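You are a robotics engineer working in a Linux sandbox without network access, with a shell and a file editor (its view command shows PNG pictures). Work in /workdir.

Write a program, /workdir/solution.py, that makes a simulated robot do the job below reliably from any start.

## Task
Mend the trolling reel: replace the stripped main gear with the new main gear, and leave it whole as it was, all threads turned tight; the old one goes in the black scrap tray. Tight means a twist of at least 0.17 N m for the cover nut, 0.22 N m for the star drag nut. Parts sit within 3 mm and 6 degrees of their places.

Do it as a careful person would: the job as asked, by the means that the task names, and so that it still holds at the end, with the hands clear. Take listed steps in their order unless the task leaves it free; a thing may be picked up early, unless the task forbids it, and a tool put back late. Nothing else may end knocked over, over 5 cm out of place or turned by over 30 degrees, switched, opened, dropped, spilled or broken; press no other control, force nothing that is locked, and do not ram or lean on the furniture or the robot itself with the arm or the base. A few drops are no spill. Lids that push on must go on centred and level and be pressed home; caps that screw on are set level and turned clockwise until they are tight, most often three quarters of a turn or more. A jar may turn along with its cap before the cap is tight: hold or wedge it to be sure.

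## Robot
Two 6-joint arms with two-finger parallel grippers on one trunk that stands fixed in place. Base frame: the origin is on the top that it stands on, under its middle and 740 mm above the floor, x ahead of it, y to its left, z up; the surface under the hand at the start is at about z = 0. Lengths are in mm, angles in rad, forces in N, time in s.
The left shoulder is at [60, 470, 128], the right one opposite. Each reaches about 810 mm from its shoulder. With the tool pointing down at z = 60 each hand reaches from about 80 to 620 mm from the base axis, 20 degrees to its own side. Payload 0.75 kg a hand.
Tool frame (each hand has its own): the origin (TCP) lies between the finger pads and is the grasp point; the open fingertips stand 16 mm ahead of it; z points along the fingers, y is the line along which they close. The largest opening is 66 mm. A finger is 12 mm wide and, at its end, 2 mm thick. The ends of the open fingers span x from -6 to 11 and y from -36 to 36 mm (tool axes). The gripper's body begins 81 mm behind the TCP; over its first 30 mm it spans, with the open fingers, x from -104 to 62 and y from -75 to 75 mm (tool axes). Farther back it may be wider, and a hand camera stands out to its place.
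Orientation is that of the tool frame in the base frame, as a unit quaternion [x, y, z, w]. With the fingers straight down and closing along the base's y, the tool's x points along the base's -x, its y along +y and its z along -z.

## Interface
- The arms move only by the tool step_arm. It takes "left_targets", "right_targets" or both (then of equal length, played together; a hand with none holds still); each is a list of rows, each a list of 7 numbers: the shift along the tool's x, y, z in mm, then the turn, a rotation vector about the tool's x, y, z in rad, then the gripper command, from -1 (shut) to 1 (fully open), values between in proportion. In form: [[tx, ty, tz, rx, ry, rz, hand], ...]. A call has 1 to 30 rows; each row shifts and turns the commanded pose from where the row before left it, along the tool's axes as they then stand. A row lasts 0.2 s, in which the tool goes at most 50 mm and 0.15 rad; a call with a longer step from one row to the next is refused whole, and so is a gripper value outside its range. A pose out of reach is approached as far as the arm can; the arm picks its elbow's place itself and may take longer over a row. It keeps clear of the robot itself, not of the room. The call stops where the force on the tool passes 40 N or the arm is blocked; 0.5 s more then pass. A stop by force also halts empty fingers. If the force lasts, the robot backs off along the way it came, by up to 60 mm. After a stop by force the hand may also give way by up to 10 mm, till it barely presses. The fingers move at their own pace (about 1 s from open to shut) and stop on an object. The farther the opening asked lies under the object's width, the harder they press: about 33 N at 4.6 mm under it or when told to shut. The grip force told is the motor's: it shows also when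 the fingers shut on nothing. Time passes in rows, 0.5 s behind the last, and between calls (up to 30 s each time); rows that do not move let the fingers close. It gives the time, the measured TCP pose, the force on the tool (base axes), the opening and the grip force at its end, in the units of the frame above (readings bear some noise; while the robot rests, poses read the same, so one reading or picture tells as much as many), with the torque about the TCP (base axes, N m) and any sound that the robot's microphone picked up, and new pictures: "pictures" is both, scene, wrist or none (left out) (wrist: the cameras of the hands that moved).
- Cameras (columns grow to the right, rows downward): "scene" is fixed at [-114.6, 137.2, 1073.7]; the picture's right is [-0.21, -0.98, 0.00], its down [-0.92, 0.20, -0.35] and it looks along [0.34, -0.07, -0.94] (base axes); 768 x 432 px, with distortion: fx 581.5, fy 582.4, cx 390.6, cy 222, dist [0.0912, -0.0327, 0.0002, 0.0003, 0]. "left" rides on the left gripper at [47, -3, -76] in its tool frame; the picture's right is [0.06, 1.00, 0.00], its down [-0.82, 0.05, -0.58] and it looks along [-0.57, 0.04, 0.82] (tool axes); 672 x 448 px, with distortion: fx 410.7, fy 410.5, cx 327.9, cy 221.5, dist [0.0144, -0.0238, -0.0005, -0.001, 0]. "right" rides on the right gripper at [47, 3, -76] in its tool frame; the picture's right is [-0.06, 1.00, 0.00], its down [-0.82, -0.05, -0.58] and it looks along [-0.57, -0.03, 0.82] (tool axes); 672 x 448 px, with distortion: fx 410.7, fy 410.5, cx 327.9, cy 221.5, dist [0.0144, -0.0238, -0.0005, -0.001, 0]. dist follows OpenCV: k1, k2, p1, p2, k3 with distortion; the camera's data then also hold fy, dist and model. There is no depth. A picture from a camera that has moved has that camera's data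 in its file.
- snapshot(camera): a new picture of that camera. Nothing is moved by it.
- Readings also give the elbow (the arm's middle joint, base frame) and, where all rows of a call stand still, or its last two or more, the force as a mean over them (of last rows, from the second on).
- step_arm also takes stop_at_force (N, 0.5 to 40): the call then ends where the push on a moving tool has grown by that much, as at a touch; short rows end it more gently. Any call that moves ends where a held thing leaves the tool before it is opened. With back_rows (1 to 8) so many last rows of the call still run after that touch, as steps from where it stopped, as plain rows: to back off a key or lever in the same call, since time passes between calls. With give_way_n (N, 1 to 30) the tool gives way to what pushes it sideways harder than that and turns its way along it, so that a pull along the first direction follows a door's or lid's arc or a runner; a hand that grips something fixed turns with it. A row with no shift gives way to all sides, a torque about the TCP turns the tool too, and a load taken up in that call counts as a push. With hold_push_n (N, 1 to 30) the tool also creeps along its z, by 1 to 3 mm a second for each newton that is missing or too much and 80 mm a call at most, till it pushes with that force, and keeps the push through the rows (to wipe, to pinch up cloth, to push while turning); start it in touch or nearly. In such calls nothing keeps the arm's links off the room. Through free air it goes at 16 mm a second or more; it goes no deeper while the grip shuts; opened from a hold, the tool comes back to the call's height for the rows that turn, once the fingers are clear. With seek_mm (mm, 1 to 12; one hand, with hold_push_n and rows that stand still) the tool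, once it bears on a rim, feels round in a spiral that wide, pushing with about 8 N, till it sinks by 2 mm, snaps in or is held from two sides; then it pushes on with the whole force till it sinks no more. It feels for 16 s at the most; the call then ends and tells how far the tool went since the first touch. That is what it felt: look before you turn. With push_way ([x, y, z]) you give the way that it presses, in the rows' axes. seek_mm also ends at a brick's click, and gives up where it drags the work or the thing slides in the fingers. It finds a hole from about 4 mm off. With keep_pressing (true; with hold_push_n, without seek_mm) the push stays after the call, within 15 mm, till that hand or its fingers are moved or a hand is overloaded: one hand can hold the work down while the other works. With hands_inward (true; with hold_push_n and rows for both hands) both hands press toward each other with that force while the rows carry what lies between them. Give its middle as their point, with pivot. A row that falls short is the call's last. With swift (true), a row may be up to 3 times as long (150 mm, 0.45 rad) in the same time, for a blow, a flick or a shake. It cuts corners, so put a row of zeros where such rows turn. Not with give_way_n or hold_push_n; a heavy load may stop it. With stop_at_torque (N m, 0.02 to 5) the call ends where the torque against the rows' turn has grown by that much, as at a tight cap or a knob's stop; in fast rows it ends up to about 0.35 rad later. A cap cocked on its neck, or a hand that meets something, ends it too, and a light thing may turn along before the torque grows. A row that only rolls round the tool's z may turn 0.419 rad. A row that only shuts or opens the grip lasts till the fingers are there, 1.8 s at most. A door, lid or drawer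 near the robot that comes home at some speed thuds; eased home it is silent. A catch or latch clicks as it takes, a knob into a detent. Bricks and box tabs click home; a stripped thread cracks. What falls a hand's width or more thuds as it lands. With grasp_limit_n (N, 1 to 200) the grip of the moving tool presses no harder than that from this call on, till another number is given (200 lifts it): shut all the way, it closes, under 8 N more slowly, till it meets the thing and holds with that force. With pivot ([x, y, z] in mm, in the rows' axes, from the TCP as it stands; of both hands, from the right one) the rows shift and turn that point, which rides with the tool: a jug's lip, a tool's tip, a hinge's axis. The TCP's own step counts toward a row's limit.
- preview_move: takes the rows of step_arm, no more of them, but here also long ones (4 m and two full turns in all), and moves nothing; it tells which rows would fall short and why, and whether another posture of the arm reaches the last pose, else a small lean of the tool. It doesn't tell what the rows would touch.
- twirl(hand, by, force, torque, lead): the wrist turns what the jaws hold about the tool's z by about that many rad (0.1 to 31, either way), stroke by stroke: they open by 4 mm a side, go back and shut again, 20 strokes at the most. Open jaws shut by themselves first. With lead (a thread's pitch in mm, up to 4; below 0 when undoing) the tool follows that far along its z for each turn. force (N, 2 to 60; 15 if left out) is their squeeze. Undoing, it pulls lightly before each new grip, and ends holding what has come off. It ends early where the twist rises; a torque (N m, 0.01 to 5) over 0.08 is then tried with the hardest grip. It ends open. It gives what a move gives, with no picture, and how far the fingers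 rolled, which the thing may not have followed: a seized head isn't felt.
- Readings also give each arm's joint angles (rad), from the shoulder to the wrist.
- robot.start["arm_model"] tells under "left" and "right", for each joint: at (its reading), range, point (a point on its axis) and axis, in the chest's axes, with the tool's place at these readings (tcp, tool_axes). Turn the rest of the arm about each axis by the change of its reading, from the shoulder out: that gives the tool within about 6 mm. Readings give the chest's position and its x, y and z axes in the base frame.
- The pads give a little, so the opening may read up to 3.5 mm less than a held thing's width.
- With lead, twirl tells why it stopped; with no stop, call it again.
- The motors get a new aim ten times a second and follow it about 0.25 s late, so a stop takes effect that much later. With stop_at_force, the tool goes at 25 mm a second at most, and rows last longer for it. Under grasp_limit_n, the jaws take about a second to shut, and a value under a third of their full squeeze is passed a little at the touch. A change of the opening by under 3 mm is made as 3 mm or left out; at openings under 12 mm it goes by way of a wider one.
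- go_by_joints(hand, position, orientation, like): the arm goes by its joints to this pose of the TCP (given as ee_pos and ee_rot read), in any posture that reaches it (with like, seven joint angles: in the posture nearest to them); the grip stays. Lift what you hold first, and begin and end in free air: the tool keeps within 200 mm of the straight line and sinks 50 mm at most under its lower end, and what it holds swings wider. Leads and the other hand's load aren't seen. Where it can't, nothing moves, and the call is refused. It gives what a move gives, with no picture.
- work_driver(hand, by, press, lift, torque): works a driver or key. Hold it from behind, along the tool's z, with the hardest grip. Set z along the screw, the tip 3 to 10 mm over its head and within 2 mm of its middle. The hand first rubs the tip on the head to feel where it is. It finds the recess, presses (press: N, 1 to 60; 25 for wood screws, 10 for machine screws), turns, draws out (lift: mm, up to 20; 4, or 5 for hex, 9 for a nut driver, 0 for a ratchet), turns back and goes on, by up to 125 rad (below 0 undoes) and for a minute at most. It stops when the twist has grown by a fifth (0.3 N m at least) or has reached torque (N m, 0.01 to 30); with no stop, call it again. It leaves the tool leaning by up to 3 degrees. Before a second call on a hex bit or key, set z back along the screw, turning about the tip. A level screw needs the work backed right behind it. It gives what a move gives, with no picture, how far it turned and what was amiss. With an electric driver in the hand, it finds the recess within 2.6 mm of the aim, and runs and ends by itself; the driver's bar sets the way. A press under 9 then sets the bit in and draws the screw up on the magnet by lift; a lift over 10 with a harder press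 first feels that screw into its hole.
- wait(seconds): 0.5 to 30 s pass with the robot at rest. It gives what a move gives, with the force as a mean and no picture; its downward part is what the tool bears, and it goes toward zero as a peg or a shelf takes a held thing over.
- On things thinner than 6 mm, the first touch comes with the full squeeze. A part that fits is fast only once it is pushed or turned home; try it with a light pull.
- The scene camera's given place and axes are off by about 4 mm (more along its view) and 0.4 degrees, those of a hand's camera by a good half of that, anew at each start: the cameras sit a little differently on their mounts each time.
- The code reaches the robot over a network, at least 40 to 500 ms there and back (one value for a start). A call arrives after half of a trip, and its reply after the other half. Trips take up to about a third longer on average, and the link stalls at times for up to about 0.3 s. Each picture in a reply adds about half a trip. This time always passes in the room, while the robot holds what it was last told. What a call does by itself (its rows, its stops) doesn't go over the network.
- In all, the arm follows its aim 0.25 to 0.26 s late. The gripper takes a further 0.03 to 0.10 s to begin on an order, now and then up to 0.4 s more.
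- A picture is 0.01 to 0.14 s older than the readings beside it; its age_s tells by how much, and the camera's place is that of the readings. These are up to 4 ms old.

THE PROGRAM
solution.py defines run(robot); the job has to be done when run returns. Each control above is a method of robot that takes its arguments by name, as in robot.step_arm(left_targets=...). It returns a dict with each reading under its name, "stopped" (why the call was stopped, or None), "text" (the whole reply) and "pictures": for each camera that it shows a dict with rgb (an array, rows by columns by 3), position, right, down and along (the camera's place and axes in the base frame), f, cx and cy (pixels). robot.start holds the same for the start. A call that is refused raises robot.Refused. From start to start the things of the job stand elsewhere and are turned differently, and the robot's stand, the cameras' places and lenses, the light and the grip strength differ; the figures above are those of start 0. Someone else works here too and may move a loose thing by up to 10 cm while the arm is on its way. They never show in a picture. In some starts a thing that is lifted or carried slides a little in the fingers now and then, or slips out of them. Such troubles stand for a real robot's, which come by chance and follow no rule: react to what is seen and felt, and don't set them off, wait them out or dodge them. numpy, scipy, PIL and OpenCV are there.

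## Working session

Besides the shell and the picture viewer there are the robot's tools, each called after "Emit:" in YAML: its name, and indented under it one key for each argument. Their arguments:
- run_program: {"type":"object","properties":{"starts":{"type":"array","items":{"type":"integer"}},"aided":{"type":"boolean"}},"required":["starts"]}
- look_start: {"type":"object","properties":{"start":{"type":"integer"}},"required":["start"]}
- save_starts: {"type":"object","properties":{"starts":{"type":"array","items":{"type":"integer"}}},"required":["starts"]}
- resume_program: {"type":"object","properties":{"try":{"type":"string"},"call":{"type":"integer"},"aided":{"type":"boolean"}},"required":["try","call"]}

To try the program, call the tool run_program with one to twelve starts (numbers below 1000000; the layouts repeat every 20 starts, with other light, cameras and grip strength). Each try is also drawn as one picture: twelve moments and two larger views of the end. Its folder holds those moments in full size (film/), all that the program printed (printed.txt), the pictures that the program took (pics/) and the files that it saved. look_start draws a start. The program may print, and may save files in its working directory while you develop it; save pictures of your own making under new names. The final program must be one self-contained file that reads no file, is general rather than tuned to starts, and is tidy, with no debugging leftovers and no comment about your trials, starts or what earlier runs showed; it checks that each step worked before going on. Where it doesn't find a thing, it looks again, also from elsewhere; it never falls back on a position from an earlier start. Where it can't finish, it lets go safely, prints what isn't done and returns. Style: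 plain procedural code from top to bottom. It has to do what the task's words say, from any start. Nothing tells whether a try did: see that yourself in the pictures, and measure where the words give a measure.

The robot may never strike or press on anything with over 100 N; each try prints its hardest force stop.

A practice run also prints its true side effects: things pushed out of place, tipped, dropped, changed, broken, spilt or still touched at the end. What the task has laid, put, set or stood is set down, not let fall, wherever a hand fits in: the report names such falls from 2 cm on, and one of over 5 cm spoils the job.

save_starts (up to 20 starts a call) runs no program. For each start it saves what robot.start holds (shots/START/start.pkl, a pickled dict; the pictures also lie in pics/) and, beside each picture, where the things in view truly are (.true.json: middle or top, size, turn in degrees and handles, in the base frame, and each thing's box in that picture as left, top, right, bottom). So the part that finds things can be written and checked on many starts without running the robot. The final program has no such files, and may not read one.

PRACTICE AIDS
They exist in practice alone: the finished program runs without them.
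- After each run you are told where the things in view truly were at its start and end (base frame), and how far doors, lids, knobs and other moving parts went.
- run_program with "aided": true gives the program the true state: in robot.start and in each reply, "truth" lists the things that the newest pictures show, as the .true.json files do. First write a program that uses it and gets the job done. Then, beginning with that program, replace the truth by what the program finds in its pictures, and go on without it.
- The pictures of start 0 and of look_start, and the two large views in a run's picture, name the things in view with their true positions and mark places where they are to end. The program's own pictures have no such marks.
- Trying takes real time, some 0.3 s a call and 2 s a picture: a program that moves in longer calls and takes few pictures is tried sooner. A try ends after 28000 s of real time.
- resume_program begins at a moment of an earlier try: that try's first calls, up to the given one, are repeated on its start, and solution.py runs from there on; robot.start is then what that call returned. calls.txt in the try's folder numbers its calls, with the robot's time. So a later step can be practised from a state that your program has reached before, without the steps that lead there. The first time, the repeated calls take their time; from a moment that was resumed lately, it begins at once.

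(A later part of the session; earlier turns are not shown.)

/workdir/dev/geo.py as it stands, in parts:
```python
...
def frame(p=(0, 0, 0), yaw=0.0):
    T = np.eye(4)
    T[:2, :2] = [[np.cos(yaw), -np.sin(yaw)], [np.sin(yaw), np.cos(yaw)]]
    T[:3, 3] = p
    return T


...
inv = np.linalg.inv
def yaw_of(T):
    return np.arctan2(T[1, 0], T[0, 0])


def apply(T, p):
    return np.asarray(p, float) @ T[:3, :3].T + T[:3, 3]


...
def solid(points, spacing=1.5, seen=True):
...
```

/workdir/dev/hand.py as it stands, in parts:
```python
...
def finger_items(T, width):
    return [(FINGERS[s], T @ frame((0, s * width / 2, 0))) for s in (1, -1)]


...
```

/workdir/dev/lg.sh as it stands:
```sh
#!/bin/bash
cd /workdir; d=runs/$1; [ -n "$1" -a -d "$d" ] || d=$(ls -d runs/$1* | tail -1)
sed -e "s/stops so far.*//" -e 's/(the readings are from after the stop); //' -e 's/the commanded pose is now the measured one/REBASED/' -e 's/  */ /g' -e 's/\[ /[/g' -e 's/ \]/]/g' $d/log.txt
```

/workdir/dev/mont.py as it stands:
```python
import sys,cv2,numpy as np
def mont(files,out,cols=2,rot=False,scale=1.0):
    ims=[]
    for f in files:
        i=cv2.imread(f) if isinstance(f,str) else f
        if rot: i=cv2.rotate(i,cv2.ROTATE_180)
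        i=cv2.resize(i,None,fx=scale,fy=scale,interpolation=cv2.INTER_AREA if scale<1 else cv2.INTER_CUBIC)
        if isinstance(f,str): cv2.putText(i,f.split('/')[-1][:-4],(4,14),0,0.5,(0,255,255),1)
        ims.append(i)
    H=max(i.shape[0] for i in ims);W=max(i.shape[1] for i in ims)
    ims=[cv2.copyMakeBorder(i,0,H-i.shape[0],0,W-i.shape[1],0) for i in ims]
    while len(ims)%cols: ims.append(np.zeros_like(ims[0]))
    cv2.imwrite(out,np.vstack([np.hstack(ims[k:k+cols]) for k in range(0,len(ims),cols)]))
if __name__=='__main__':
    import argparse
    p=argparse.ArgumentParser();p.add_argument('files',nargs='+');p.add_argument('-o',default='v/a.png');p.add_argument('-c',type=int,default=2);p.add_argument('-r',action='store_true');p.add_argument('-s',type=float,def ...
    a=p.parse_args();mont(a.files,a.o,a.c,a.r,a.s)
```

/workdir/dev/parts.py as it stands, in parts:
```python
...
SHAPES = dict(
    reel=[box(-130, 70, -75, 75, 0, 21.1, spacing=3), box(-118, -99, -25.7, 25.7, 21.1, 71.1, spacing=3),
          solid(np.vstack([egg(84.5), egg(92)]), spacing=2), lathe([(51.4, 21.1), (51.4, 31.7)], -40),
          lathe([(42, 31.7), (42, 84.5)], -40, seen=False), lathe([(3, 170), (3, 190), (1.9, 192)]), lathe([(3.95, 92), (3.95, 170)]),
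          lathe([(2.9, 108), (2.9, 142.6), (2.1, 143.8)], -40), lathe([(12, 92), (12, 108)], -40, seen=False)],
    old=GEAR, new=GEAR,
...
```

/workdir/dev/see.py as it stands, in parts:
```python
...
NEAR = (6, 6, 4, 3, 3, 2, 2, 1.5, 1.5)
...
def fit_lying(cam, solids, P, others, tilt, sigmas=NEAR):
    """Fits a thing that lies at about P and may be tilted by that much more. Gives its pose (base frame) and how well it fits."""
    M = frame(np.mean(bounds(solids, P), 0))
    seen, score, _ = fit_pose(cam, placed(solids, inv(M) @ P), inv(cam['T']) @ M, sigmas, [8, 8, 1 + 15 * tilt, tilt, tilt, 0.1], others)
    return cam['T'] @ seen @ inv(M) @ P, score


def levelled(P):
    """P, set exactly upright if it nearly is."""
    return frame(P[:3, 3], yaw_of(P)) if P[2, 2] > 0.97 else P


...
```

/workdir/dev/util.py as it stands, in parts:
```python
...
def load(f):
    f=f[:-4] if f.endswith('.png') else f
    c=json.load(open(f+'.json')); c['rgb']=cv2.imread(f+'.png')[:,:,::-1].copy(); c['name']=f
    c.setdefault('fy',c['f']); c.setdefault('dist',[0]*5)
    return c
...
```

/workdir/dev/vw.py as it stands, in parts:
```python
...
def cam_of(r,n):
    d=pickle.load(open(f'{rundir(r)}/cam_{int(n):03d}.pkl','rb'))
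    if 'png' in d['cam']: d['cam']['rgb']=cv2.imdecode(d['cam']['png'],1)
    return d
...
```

```bash
cd /workdir/dev; ./lg.sh 029_start3 | grep -E "search|LOCATED|TROUBLE|GRIP|errors|TIGHT|HEARD|part |mount" | cut -c1-230
```

```text
[0] mount left 0.86 [-1.49 -1.01 -0.07 -0. -0. 0.]
[0] mount right 0.79 [-0.24 1.21 -0.71 -0. -0. -0.]
[3] search reel 0.43 [169. 19. 0.] 0; 0.42 [169. 19. 0.] 0; 0.42 [169. 19. 0.] 0; 0.41 [169. 19. 0.] 0; cpu 21
[13] errors [-0.48 -0.32 -0.19 0.37 1.7 0.16] [-0.24 -0.04 -0.7] [159.47 9.36 0.07]
[15] search tray 0.46 [177. -237. 1.] 0; 0.45 [177. -237. 1.] 0; 0.45 [177. -237. 1.] 0; 0.26 [38. -183. 1.] 0; cpu 24
[17] search tray 0.41 [168. -240. -4.] 4; 0.41 [168. -240. -4.] 4; 0.41 [168. -240. -3.] 4; 0.41 [168. -240. -3.] 4; cpu 25
[17] LOCATED tray [167.68 -239.88 -3.57] [-0.04 -0.06 1.] truth ([172.0, -240.0, 15.0], -96.0, 0)
[28] HEARD heard: pop
[46] part cap 0.84 [-0.34 1.13 0.51 -0.02 -0.08 0.01] [237.98 -546.46 0.23]
[61] HEARD heard: thud
[61] TROUBLE the crank has slipped from the fingers [167.17 -35.87 232.1]
[76] search crank 0.26 [94. 70. 12.] 93; 0.21 [69. 12. 0.] 11; 0.21 [95. 88. 11.] 91; 0.18 [212. 213. 12.] 93; cpu 33
[78] search crank 0.26 [94. 53. 13.] 93; 0.25 [53. 35. 17.] 102; 0.25 [53. 35. 17.] 102; 0.21 [96. 73. 13.] 95; cpu 34
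[80] search crank 0.22 [89. 32. 15.] 91; 0.20 [68. 33. -0.] 6; 0.19 [86. 35. 16.] 97; 0.17 [36. 65. 0.] 8; cpu 35
[82] search crank 0.33 [103. -239. 7.] 73; 0.33 [103. -239. 7.] 73; 0.23 [123. -52. 13.] 95; 0.22 [144. -72. -2.] 2; cpu 41
[84] search crank 0.33 [109. -230. 9.] 82; 0.32 [109. -230. 9.] 82; 0.32 [107. -251. 10.] 82; 0.32 [107. -250. 10.] 82; cpu 42
[84] LOCATED crank [109.35 -230.29 9.41] [-0.98 0.13 0.13] truth ([242.0, -146.0, 11.0], 166.0, 93)
[84] GRIP right crank False lean -34.0 36
[88] part crank 0.52 [5.74 4.58 2.41 1.63 -22.12 6.76] [115.1 -225.71 11.82]
[88] TROUBLE the crank is not where it was [37.84 -270.92 63.8]
[102] search crank 0.17 [70. 28. 0.] 7; 0.16 [70. 26. 0.] 6; 0.11 [101. 29. 148.] 99; 0.07 [103. 14. 35.] 103; cpu 44
[104] search crank 0.31 [158. -179. 9.] 78; 0.27 [159. -169. 15.] 102; 0.26 [159. -169. 15.] 102; 0.25 [108. -226. 12.] 85; cpu 49
[106] search crank 0.33 [158. -179. 9.] 77; 0.32 [158. -179. 9.] 78; 0.32 [177. -181. 10.] 78; 0.26 [192. -183. 7.] 79; cpu 51
[106] LOCATED crank [157.79 -178.82 8.95] [0.11 0.97 0.21] truth ([242.0, -146.0, 11.0], 166.0, 93)
[106] GRIP right crank False lean -6.0 36
[109] part crank 0.63 [-21.61 5.37 2.55 -6.25 -6.1 4.46] [136.18 -173.45 11.5]
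[109] GRIP right crank False lean -3.0 36
[114] part crank 0.54 [-2.02 -0.56 -1.55 2.65 -0.92 -0.08] [134.16 -174. 9.95]
[114] TROUBLE the crank is not where it was [85.91 -143.5 78.8]
[129] search crank 0.34 [245. -134. 13.] 96; 0.33 [245. -134. 13.] 96; 0.31 [171. -181. 7.] 73; 0.22 [191. -184. 8.] 80; cpu 58
[131] search crank 0.46 [243. -130. 17.] 106; 0.46 [243. -130. 17.] 106; 0.46 [243. -130. 17.] 106; 0.29 [247. -138. 5.] 74; cpu 60
[131] LOCATED crank [242.95 -130.13 16.73] [-0.25 -0.93 -0.28] truth ([242.0, -146.0, 11.0], 166.0, 93)
[131] GRIP right crank False lean -22.0 36
[135] part crank 0.76 [1.77 2.55 0.7 -3.37 1.54 0.45] [244.72 -127.58 17.43]
[139] part crank 0.81 [0.09 0.04 -1.3 -4.01 1.42 0.07] [244.81 -127.54 16.13]
[167] part crank 0.81 [1.76 0.91 -2.7 5.42 -4.07 -0.64] [276.53 -638.94 8.3]
[167] GRIP right crank False lean -32.0 36
[172] part crank 0.81 [-1.51 -2.1 4.74 -4.84 4.46 -0.22] [275.02 -641.04 13.04]
[174] part crank 0.81 [0.11 0.01 0.64 0.01 0.36 -0.1] [275.13 -641.03 13.68]
[200] part crank 0.81 [-0.21 1.17 -0.99 -0.15 -0.5 -0.63] [286.76 -623.31 -0.15]
[200] GRIP right crank True lean -0.0 38
[205] part crank 0.8 [0.64 2.81 -0.69 0.05 0. 0.55] [287.4 -620.5 -0.84]
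[210] part crank 0.81 [-0.04 -0.22 0.68 0.12 -0.04 -0.04] [287.36 -620.73 -0.16]
[230] part crank 0.81 [0.3 0.27 0.05 0.05 -0.03 0.02] [288.69 -625.78 -1.03]
[326] part star 0.8 [-0.25 14.39 -1.58 0.12 0.19 0.42] [269.57 -450. -0.04]
[356] part sleeve 0.83 [-0. 0.79 -1.14 0.02 -0.07 -0.18] [287.09 -548.15 -1.27]
[548] TROUBLE the cover nut has slipped from the fingers [164.27 50.07 206.83]
[562] search nut 0.42 [167. 52. 132.] 2; 0.38 [167. 54. 129.] 2; 0.17 [166. 50. 169.] 177; 0.16 [394. 59. 0.] 5; cpu 73
[564] search nut 0.43 [166. 50. 137.] 1; 0.43 [166. 51. 134.] 1; 0.16 [166. 49. 172.] 176; 0.15 [149. 70. 141.] 78; cpu 74
[564] LOCATED nut [165.86 49.59 136.65] [0.01 -0.03 1.] truth ([167.0, 51.0, 148.0], 128.0, 0)
[608] part nut 0.76 [0.69 0.28 -1.46 0.01 0.1 0.29] [339.43 -550.47 0.05]
[642] part cover 0.82 [-0.44 1. -0.7 0.46 -0.02 -0.95] [432.11 -615.12 0.89]
[677] part drum 0.83 [-0.29 0.08 -0.9 -0.03 -0.26 0.06] [342.75 -465.56 0.04]
[696] part tray 0.64 [5.21 0.11 -0.21 0.02 -0.11 0.21] [172.88 -239.77 -3.79]
[709] part old 0.85 [0.47 -0.18 -1.66 0. 0.01 -0.33] [172.74 -242.43 2.85]
[710] part tray 0.64 [0.72 0.92 0.12 0.33 0.13 0.23] [173.6 -238.86 -3.66]
[713] search new 0.41 [145. 268. 18.] 179; 0.31 [152. 280. 1.] 0; 0.31 [153. 281. 0.] 0; 0.19 [135. 50. 119.] 89; cpu 82
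[723] errors [0.03 -0.15 -0.56 0.18 -1.08 0.52] [0.15 0.1 0.12] [164.34 12.98 0.53]
[724] search new 0.29 [148. 269. 5.] 3; 0.27 [157. 250. 29.] 99; 0.26 [157. 250. 29.] 99; 0.26 [157. 250. 29.] 99; cpu 83
[726] search new 0.10 [148. 273. 20.] 172; 0.09 [154. 279. 27.] 91; 0.08 [152. 281. 27.] 93; 0.08 [156. 275. 26.] 88; cpu 84
[728] search new 0.24 [147. 267. 2.] 4; 0.09 [148. 266. 27.] 97; 0.09 [146. 266. 27.] 97; 0.09 [145. 266. 27.] 97; cpu 88
[729] search new 0.21 [148. 267. 2.] 6; 0.09 [147. 266. 27.] 96; 0.09 [146. 266. 27.] 97; 0.09 [145. 266. 27.] 96; cpu 89
[731] search new 0.13 [148. 273. 21.] 172; 0.11 [155. 279. 27.] 91; 0.10 [155. 278. 27.] 91; 0.10 [153. 280. 27.] 94; cpu 90
[734] search new 0.13 [164. -6. 110.] 176; 0.10 [182. 44. 119.] 91; 0.08 [185. 44. 119.] 91; 0.07 [173. -32. 121.] 93; cpu 94
[736] search new 0.00 [309. 242. 0.] 0; 0.00 [308. 267. 0.] 0; 0.00 [306. 334. 0.] 0; 0.00 [300. 400. 0.] 0; cpu 98
[738] search new 0.03 [284. -443. 26.] 86; 0.01 [267. -440. 27.] 87; 0.01 [273. -443. 27.] 85; 0.01 [265. -441. 27.] 91; cpu 102
[739] search new 0.02 [286. -444. 27.] 89; 0.02 [285. -452. 27.] 91; 0.02 [261. -433. 27.] 85; 0.02 [258. -431. 27.] 87; cpu 103
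[742] search new 0.41 [146. 267. 10.] 2; 0.41 [146. 267. 10.] 2; 0.37 [146. 265. 23.] 172; 0.37 [146. 265. 23.] 172; cpu 107
[743] search new 0.40 [147. 268. 10.] 2; 0.37 [146. 265. 23.] 172; 0.37 [146. 265. 23.] 172; 0.18 [148. 268. 27.] 99; cpu 108
[743] LOCATED new [146.59 267.64 9.71] [-0. -0.04 1.] truth ([143.0, 267.0, 13.0], -99.0, 0)
[743] GRIP left new True lean -0.0 42.0
[745] part new 0.8 [1.25 -0.35 -2.92 0.02 0.02 -0.09] [147.84 267.29 6.79]
[747] part new 0.78 [0.81 -1.04 -2.37 0.02 0.12 0.58] [148.64 266.25 4.43]
[772] part new 0.84 [-1.6 0.64 -0.87 0.05 0.05 0.43] [295.16 1.11 0.32]
[774] GRIP right new True lean -0.0 42.0
[777] part new 0.79 [-4.55 -1.94 -1.31 -0.07 0.03 0.02] [290.61 -0.83 -0.99]
[781] part new 0.73 [-0. -0.12 0.63 -0.13 0.05 -0.7] [290.61 -0.95 -0.36]
[825] GRIP right drum True lean -0.0 54.0
[829] part drum 0.83 [-0.24 0.24 -0.74 -0.01 -0.25 -0.06] [342.51 -465.33 -0.7]
[832] part drum 0.84 [-0.06 -0.3 0.92 -0.03 -0.28 0.33] [342.45 -465.63 0.22]
[871] GRIP right cover True lean -0.0 53
[874] part cover 0.83 [-0.69 -0.01 -0.5 0.4 -0.07 0.04] [431.42 -615.13 0.4]
[878] part cover 0.8 [-0.06 -0.15 1.01 0.23 -0.06 0.04] [431.36 -615.28 1.41]
[922] GRIP right nut True lean -0.0 33.0
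[925] part nut 0.76 [-1.36 0.13 -0.37 0. 0.08 0.21] [338.06 -550.35 -0.32]
[929] part nut 0.73 [-0.03 0.1 0.65 -0.03 0.08 0.9] [338.03 -550.24 0.33]
[1112] STOP pad [-40.3 -2.1 146.7] z [-0.5 -0.3] lag [-2.4 -0.2 13.6 -0.8 -3.9 99.9] w 22.6 F [-1.7 -9.9 -0.7] [0.19 -0.09 -0.18] roll 0.77 stopped in row 14 (right hand): the torque grew by the amount asked; REBASED
[1112] roll 5.95 [] pad [-40.3 -2.1 146.7] z [-0.5 -0.3] lag [0. 0. 0. 0. 0. 0.] w 22.6 F [-1.7 -9.9 -0.7] [0.19 -0.09 -0.18] roll 0.77 stopped in row 14 (right hand): the torque grew by the amount asked; REBASED
[1130] TIGHT nut [0.31] 6.0
[1130] GRIP right sleeve True lean -0.0 34.0
[1134] part sleeve 0.83 [1.47 -0.35 -0.51 0.01 -0.08 -0.14] [288.56 -548.5 -1.78]
[1136] part sleeve 0.82 [-0.1 -0.01 0.39 -0.12 -0.22 -0.09] [288.46 -548.51 -1.38]
[1175] GRIP right star True lean -0.0 66.0
[1179] part star 0.77 [0.4 -0.01 -0.17 0.02 0.17 0.24] [269.97 -450.01 -0.21]
[1185] part star 0.77 [-0.07 0.01 0.44 -0.01 0.12 -0.13] [269.9 -450. 0.22]
[1271] STOP pad [1.4 -1.7 160.2] z [-0.1 -0.3] lag [-0.8 -3.8 9. -0.2 -3.6 103.9] w 41.1 F [-1.7 -7.8 -4.2] [0.18 -0.01 -0.07] roll -0.73 stopped in row 16 (right hand): the torque grew by the amount asked; REBASED
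[1271] roll 6.08 [] pad [1.4 -1.7 160.2] z [-0.1 -0.3] lag [0. 0. 0. 0. 0. 0.] w 41.1 F [-1.7 -7.8 -4.2] [0.18 -0.01 -0.07] roll -0.73 stopped in row 16 (right hand): the torque grew by the amount asked; REBASED
[1289] TIGHT star [0.45] 6.1
[1289] GRIP right crank True lean -0.0 38
[1293] part crank 0.81 [0.9 -0.08 -0.11 0.04 -0.04 0.44] [289.59 -625.86 -1.14]
[1296] part crank 0.8 [-0.21 -0.08 0.7 0.05 -0.02 -0.05] [289.38 -625.94 -0.44]
[1331] GRIP right cap True lean -0.0 34.0
[1336] part cap 0.84 [0.51 0.31 0.17 -0.01 -0.11 0.27] [238.49 -546.15 0.41]
[1340] part cap 0.83 [-0.13 -0.26 -0.01 -0.04 -0.17 0.78] [238.36 -546.41 0.4]
[1370] HEARD heard: snap
```

```bash
cd /workdir/dev; python3 vw.py 029_start0:17 029_start0:469 029_start0:486 029_start3:724 029_start3:726 029_start3:84 -c 3 -s 0.9 -o
```

```text
(no output)
```

View /workdir/v/a.png

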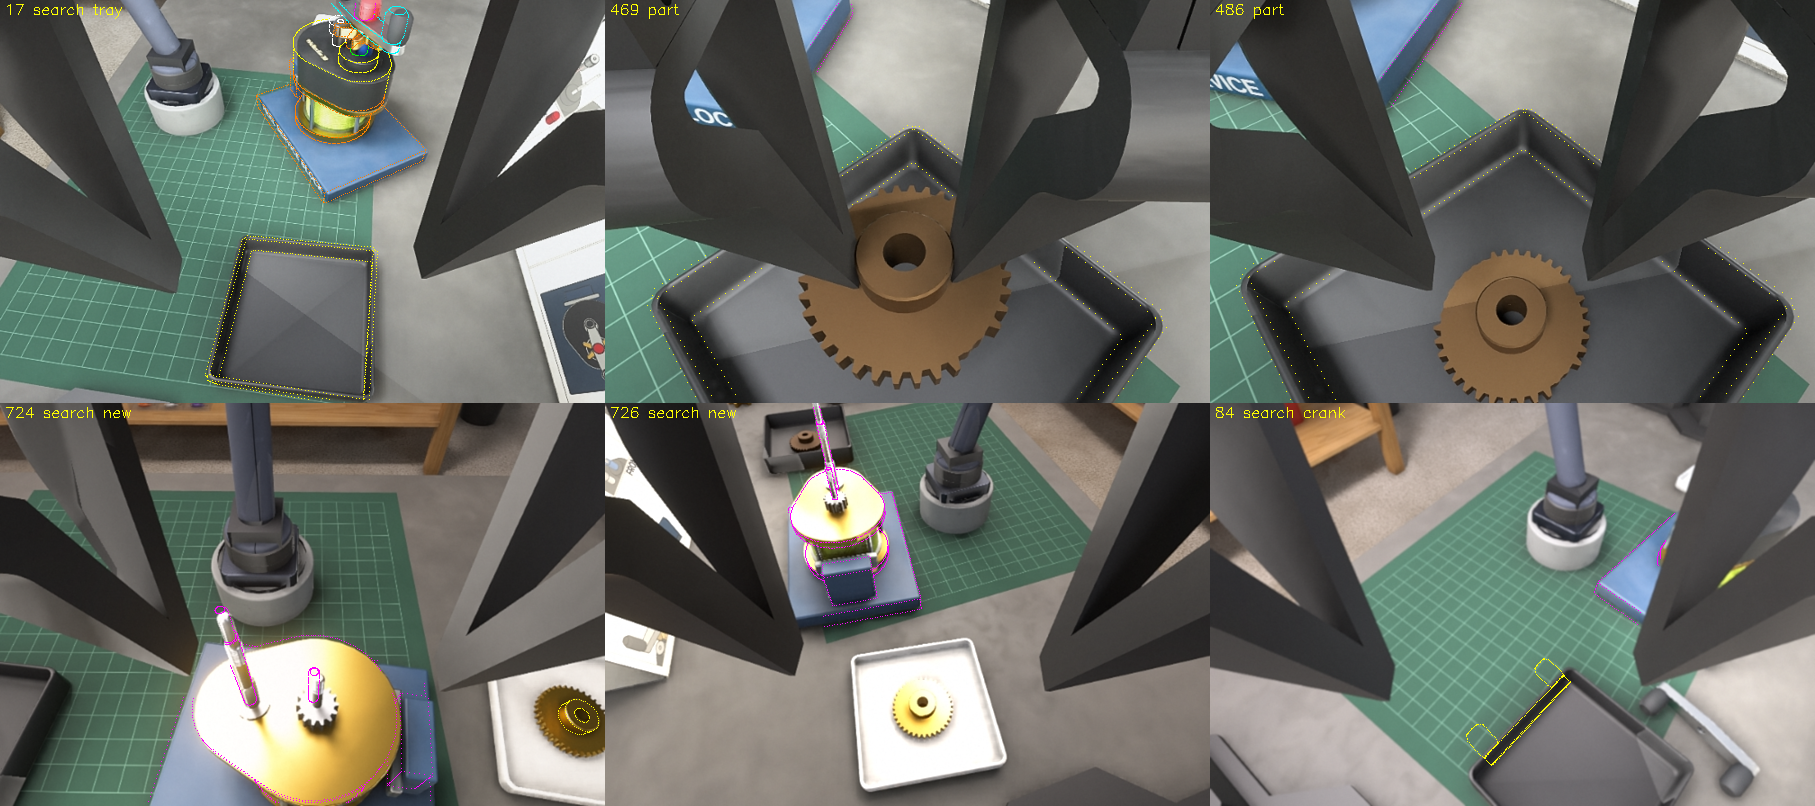

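```bash
cd /workdir/dev; python3 - <<'E'
import json,glob
for f in sorted(glob.glob('/workdir/shots/*/pics/*scene.true.json'))[:20]:
    for t in json.load(open(f)):
        if 'tray' in t['name'] and 'size' in t and 'centre' in t: print(f.split('/')[3],t['name'][:5],t['size'],end=' | ')
E
python3 vw.py 029_start0:486 029_start0:504 -c 1 -s 2.2 -o -g 0.7 -k 0 100 672 448
```

```text
Traceback (most recent call last):
  File "<stdin>", line 4, in <module>
TypeError: string indices must be integers, not 'str'
```

View /workdir/v/a.png

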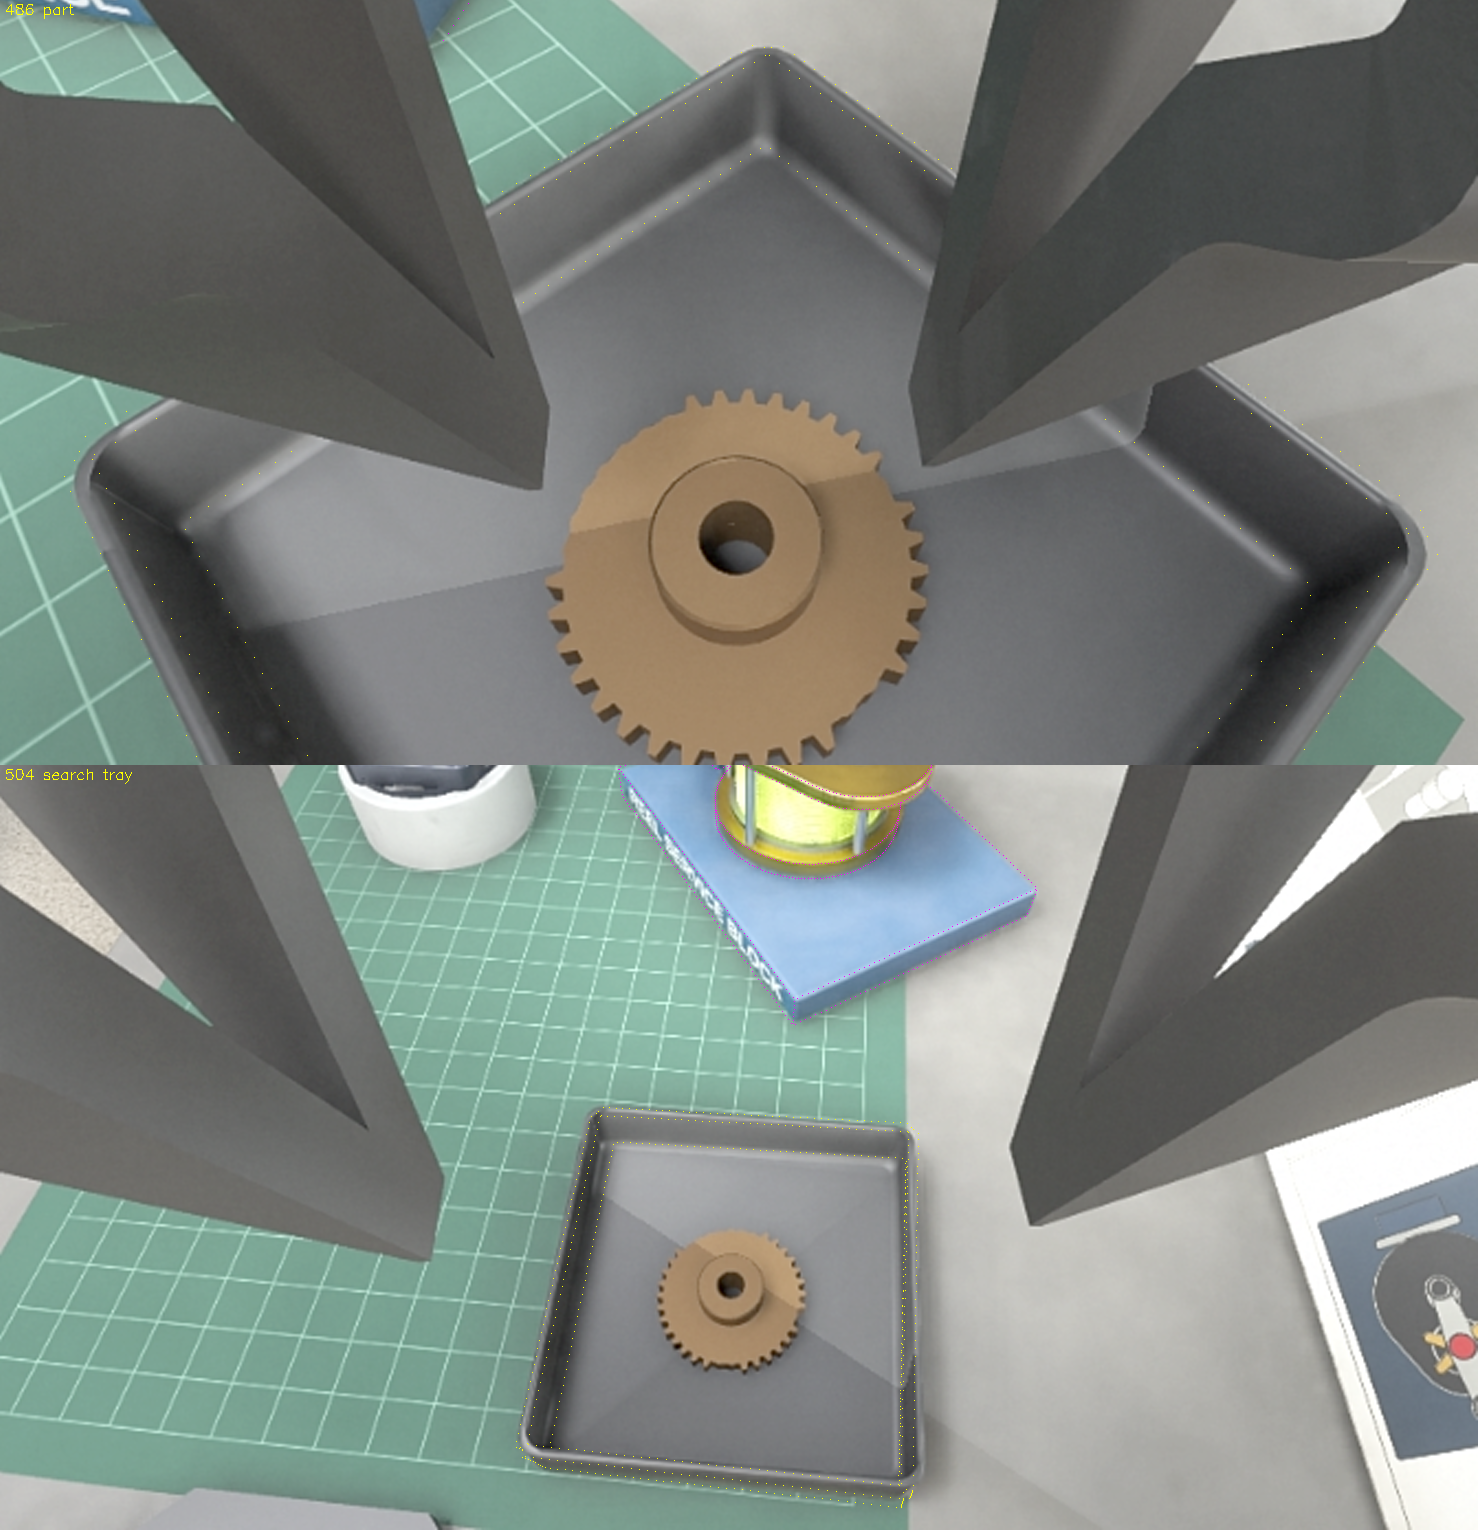

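```bash
cd /workdir/dev; export OMP_NUM_THREADS=1; cat > t1.py <<'E'
from vw import *
import json
j=json.load(open('/workdir/shots/0/pics/000_scene.true.json'))
ths=j if isinstance(j,list) else [v for v in j.values() if isinstance(v,list)][0]
for t in ths:
    if 'tray' in t['name']: print(t)
def rounded(half,r,z):
    a=np.linspace(0,np.pi/2,4)
    return np.vstack([np.c_[apply(frame(yaw=k*np.pi/2),np.c_[half-r+r*np.cos(a),half-r+r*np.sin(a),np.full(4,z)])] for k in range(4)])
def tray(a,b,h,r,z0=0):
    return [dict(solid(np.vstack([rounded(a,r,h),rounded(b,r,z0)]),spacing=3),planes=None)]
data=[]
for r,ns in (('029_start0',(17,469,486,502,504,516,549,551,566,602,604,618,634)),('029_start3',(17,696,710))):
    for n in ns:
        d=cam_of(r,n); c=d['cam']; c['hand']=finger_items(inv(d['mount']),d['width'])
        if d['held']: c['hand']+=[(SHAPES[d['held']],inv(d['mount'])@d['hold'])]
        P=levelled(c['T']@c['show'][0][1]); P[2,3]=-1
        data.append((c,P))
def ev(p,verbose=False):
    S=tray(*p); out=[]
    for c,P in data:
        Q,s=fit_lying(c,S,P,c['hand'],0.005,NEAR); out.append(s)
        if verbose: print(round(s,2),Q[:3,3].round(1),round(np.degrees(yaw_of(Q))%90,1))
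    return np.mean(out)
p=np.array([70,68,30,7,0.]); best=ev(p); print(best)
for step in (2,1,0.5):
    for _ in range(2):
        for i in (0,1,3,4):
            for s in (1,-1):
                while True:
                    q=p.copy(); q[i]+=s*step
                    v=ev(q) if q[3]>1 else 0
                    if v>best: best,p=v,q
                    else: break
    print(p,best)
ev(p,True)
E
python3 t1.py
```

```text
{'name': 'black scrap tray', 'top': [200.0, -279.0, 4.0], 'size': [132.0, 132.0], 'yaw': -89.0}
{'name': 'black scrap tray', 'centre': [200.0, -279.0, 15.0], 'size': [140.0, 140.0, 30.0], 'yaw': -89.0, 'tilt': 0, 'foot_top_z': [0.0, 30.0], 'box': [519, 177, 615, 262]}
{'name': 'white spares tray', 'centre': [213.0, 205.0, 8.0], 'size': [130.0, 130.0, 16.0], 'yaw': -97.0, 'tilt': 0, 'foot_top_z': [0.0, 16.0], 'box': [281, 228, 353, 302]}
0.8430798114119726
[68. 64. 30.  7.  0.] 0.8627699509610015
[68. 64. 30.  7.  0.] 0.8627699509610015
[68. 64. 30.  7.  0.] 0.8627699509610015
0.87 [ 203.  -285.    -2.2] 89.7
0.84 [ 201.7 -283.1    0.8] 0.8
0.84 [ 202.1 -282.7    0.9] 0.7
0.87 [ 203.6 -285.     0.1] 0.4
0.87 [ 202.7 -284.6   -1.9] 0.4
0.87 [ 202.6 -282.7    0.9] 0.8
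0.88 [ 203.4 -285.2    0.2] 0.4
0.87 [ 202.7 -284.7   -2. ] 0.4
0.87 [ 202.6 -282.4    0.8] 0.8
0.88 [ 202.7 -284.9   -0.5] 0.4
0.88 [ 202.8 -284.7   -1.6] 0.5
0.87 [ 202.7 -282.5    0.8] 0.8
0.87 [ 202.7 -282.4    1. ] 0.9
0.87 [ 167.6 -241.8   -1.5] 84.0
0.83 [ 169.1 -243.    -0.7] 84.5
0.82 [ 169.9 -243.1    1.8] 83.3
```

```bash
cd /workdir/dev; export OMP_NUM_THREADS=1; sed -i '/^p=np.array/,$d' t1.py; cat >> t1.py <<'E'
for p in ((68,64,30,7),(69,65,29,8),(70,66,28,8),(70,67,28.5,8),(70,70,30,8),(69.5,67,29,8),(69,66,30,8),(69,64,29,8)):
    print(p, round(ev(p),3))
E
python3 t1.py | tail -8; python3 - <<'E'
import json,glob
for n in range(20):
    j=json.load(open(f'/workdir/shots/{n}/pics/000_scene.true.json'))
    ths=j if isinstance(j,list) else [v for v in j.values() if isinstance(v,list)][0]
    d={t['name']:t for t in ths if 'centre' in t}
    print(n,*[(k[:5],d[k]['centre'][:2],d[k]['size'][:2] if 'tray' in k and n<3 else '') for k in ('trolling reel','black scrap tray','white spares tray','decoy motor') if k in d])
E
```

```text
(68, 64, 30, 7) 0.863
(69, 65, 29, 8) 0.858
(70, 66, 28, 8) 0.855
(70, 67, 28.5, 8) 0.857
(70, 70, 30, 8) 0.849
(69.5, 67, 29, 8) 0.856
(69, 66, 30, 8) 0.859
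(69, 64, 29, 8) 0.857
0 ('troll', [218.0, -14.0], '') ('black', [200.0, -279.0], [140.0, 140.0]) ('white', [213.0, 205.0], [130.0, 130.0]) ('decoy', [530.0, 340.0], '')
1 ('troll', [209.0, -94.0], '') ('black', [221.0, -331.0], [140.0, 140.0]) ('white', [248.0, 166.0], [130.0, 130.0])
2 ('troll', [167.0, -43.0], '') ('black', [172.0, -273.0], [140.0, 140.0]) ('decoy', [530.0, 340.0], '')
3 ('troll', [166.0, 41.0], '') ('black', [172.0, -240.0], '') ('white', [143.0, 267.0], '')
4 ('troll', [197.0, 25.0], '') ('black', [176.0, -176.0], '') ('white', [186.0, 311.0], '')
5 ('troll', [161.0, -65.0], '') ('black', [189.0, -280.0], '') ('white', [217.0, 237.0], '') ('decoy', [530.0, 340.0], '')
6 ('troll', [171.0, 22.0], '') ('black', [167.0, -231.0], '') ('white', [145.0, 278.0], '')
7 ('troll', [174.0, 7.0], '') ('black', [143.0, -233.0], '') ('white', [141.0, 279.0], '') ('decoy', [480.0, 390.0], '')
8 ('troll', [191.0, -63.0], '') ('black', [185.0, -270.0], '') ('white', [195.0, 238.0], '') ('decoy', [530.0, 340.0], '')
9 ('troll', [153.0, 36.0], '') ('black', [146.0, -231.0], '') ('white', [168.0, 270.0], '') ('decoy', [480.0, 390.0], '')
10 ('troll', [192.0, -54.0], '') ('black', [191.0, -275.0], '') ('white', [181.0, 231.0], '') ('decoy', [530.0, 340.0], '')
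11 ('troll', [194.0, 29.0], '') ('black', [191.0, -177.0], '') ('white', [206.0, 263.0], '')
12 ('troll', [187.0, -61.0], '') ('black', [177.0, -283.0], '') ('white', [208.0, 190.0], '') ('decoy', [530.0, 340.0], '')
13 ('troll', [157.0, 6.0], '') ('black', [150.0, -231.0], '') ('white', [172.0, 286.0], '') ('decoy', [480.0, 390.0], '')
14 ('troll', [227.0, -53.0], '') ('black', [223.0, -284.0], '') ('white', [255.0, 216.0], '') ('decoy', [580.0, 340.0], '')
15 ('troll', [217.0, 12.0], '') ('black', [213.0, -221.0], '') ('white', [249.0, 229.0], '')
16 ('troll', [203.0, -9.0], '') ('black', [168.0, -281.0], '') ('white', [218.0, 235.0], '') ('decoy', [530.0, 340.0], '')
17 ('troll', [233.0, 27.0], '') ('black', [260.0, -224.0], '') ('white', [257.0, 236.0], '')
18 ('troll', [173.0, -68.0], '') ('black', [191.0, -276.0], '') ('white', [193.0, 199.0], '') ('decoy', [530.0, 340.0], '')
19 ('troll', [143.0, -13.0], '') ('black', [170.0, -226.0], '') ('white', [150.0, 275.0], '') ('decoy', [480.0, 390.0], '')
```

```bash
cd /workdir/dev; ./lg.sh 029_start0 | grep -E "^\[(120[0-4])\]" | cut -c1-330; ./lg.sh 029_start3 | grep -E "^\[(5[4-9]|6[01]|54[3-8])\]" | cut -c1-330; python3 - <<'E'
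from vw import *
prev=None
for f in sorted(glob.glob('/workdir/runs/029_start0/cam_*.pkl'),key=lambda f:int(f.split('_')[-1][:-4])):
    d=pickle.load(open(f,'rb'))
    for t in d['truth'] or ():
        if t['name']=='trolling reel' and 'centre' in t and t['centre']!=prev: prev=t['centre']; print(f[-12:],prev,t['yaw'])
E
grep -h -i -E "slip|left the tool" /workdir/runs/02[0-9]*/log.txt | cut -c1-120 | head -20
```

```text
[1200] settle 0 [0.14 -0.15 0.05 -0.33 -0.05 0.06]
[1201] grip crank pad [284.2 -627. -0.8] z [-0.2 -0.1] lag [2.8 1.5 0.6 -0. -0.3 0.4] w 21.1 F [0. -3. 5.6] [0.12 0.22 -0.07] roll 0.0
[1204] STOP pad [283.8 -627.2 23.3] z [0.2 -0.7] lag [5.7 -4.1 -11.6 -0.7 -1.1 -0.2] w 0.0 F [0.5 0. -0.1] [0.03 0.02 -0.02] roll 0.01 stopped in row 4 (right hand): the held thing left the tool; REBASED
[1204] TROUBLE the crank has slipped from the fingers [286.83 -629.05 41.05]
[55] settle 1 [0.8 -0.04 -1.19 -0.32 -0.1 -0.03]
[55] at crank pad [-0. -0.8 173.2] z [-0.3 -0.1] lag [-1.5 -1.5 17.1 2. -0.5 -0.1] w 38.5 F [2.4 12.2 3.8] [-0.21 0.09 0.03] roll -0.07
[56] grip crank pad [-0.1 -0.8 173.2] z [-0.5 -0.2] lag [-1.5 -1.5 17. 1.8 -0.5 -0.1] w 20.7 F [2.2 10.4 2.7] [-0.13 0.07 0.02] roll -0.07
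[58] drawn pad [0.5 -1. 179.6] z [0.3 -0.1] lag [-0.2 1. 8.3 1. -0.1 -0.2] w 20.7 F [-1.8 -9. -4.8] [0.22 -0.08 -0.02] roll -0.08
[60] held crank 0.77 [-0.63 -0.09 -1.08 -0.05 -0.05 0.05] 0.77 [-0.54 -0.07 -1.5 -0.05 0.43 0.06]
[61] HEARD heard: thud
[61] STOP pad [45.7 10.7 214.4] z [-0.3 -0.2] lag [-8. 48.3 0.9 0.1 -1. 33.6] w 0.0 F [0.2 -0.7 -0.6] [0.07 -0.04 0.] roll 0.48 heard: thud stopped in row 5 (right hand): the held thing left the tool; REBASED
[61] TROUBLE the crank has slipped from the fingers [167.17 -35.87 232.1]
[543] settle 0 [0.3 -0.62 0.73 0.01 -0.16 -0.17]
[544] grip nut pad [-40.6 -0.4 151.9] z [0.1 -0.1] lag [1.1 -0.3 5.4 0.6 -0.1 -0.3] w 22.6 F [-0.3 2.1 4.5] [-0.1 -0.1 0.] roll 0.82
[546] STOP pad [-39.2 1. 175.4] z [-0.1 -0.] lag [3.7 0. -8.5 2. 2.9 -89.5] w 0.0 F [1.6 5.8 2.9] [-0.11 0.09 0.] roll -0.74 stopped in row 15 (right hand): the held thing left the tool; REBASED
[547] roll -0.10 pad [-39.3 0.8 176.1] z [-0.1 -0.] lag [0.6 -1.4 14.2 1.6 -0.2 -0.1] w 0.0 F [1.5 10. 3.3] [-0.18 -0.02 -0.03] roll -0.74
[548] TROUBLE the cover nut has slipped from the fingers [164.27 50.07 206.83]
/cam_003.pkl [218.0, -14.0, 96.0] -55.0
/cam_890.pkl [218.0, -15.0, 96.0] -55.0
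/cam_949.pkl [218.0, -16.0, 96.0] -55.0
/cam_990.pkl [217.0, -17.0, 96.0] -55.0
cam_1014.pkl [217.0, -18.0, 96.0] -54.0
cam_1192.pkl [217.0, -19.0, 96.0] -55.0
[164] STOP pad [ 288.3 -548.9   34.4] z [-0.  -0.2] lag [  2.1  -2.5 167.5  -0.2  -0.1  -1. ] w 0.0 F [-1.6  0.6 -1.2] [
[58] STOP pad [  2.1  -2.2 205.4] z [ 0.2 -0.1] lag [-0.5  5.7 13.1  1.6 -0.8 -0. ] w 0.0 F [-1.8 -7.1 -3.4] [ 0.02 -0.0
[54] STOP pad [ 272.3 -566.6   77.5] z [-0.9  0.5] lag [-63.4 415.6 135.5   2.3  -1.6  -0.6] w 0.0 F [-0.6 -0.2  0.3] [-
[439] STOP pad [  4.9  -0.7 186.4] z [ 1.5 -0.2] lag [  1.3   7.  -54.    3.2  -0.9  -0.1] w 5.6 F [-1.6 -6.5  1.4] [ 0.
[1204] STOP pad [ 283.8 -627.2   23.3] z [ 0.2 -0.7] lag [  5.7  -4.1 -11.6  -0.7  -1.1  -0.2] w 0.0 F [ 0.5  0.  -0.1] 
[1204] TROUBLE the crank has slipped from the fingers [ 286.83 -629.05   41.05]
[61] STOP pad [ 45.7  10.7 214.4] z [-0.3 -0.2] lag [-8.  48.3  0.9  0.1 -1.  33.6] w 0.0 F [ 0.2 -0.7 -0.6] [ 0.07 -0.0
[61] TROUBLE the crank has slipped from the fingers [167.17 -35.87 232.1 ]
[546] STOP pad [-39.2   1.  175.4] z [-0.1 -0. ] lag [  3.7   0.   -8.5   2.    2.9 -89.5] w 0.0 F [1.6 5.8 2.9] [-0.11 
[548] TROUBLE the cover nut has slipped from the fingers [164.27  50.07 206.83]
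```

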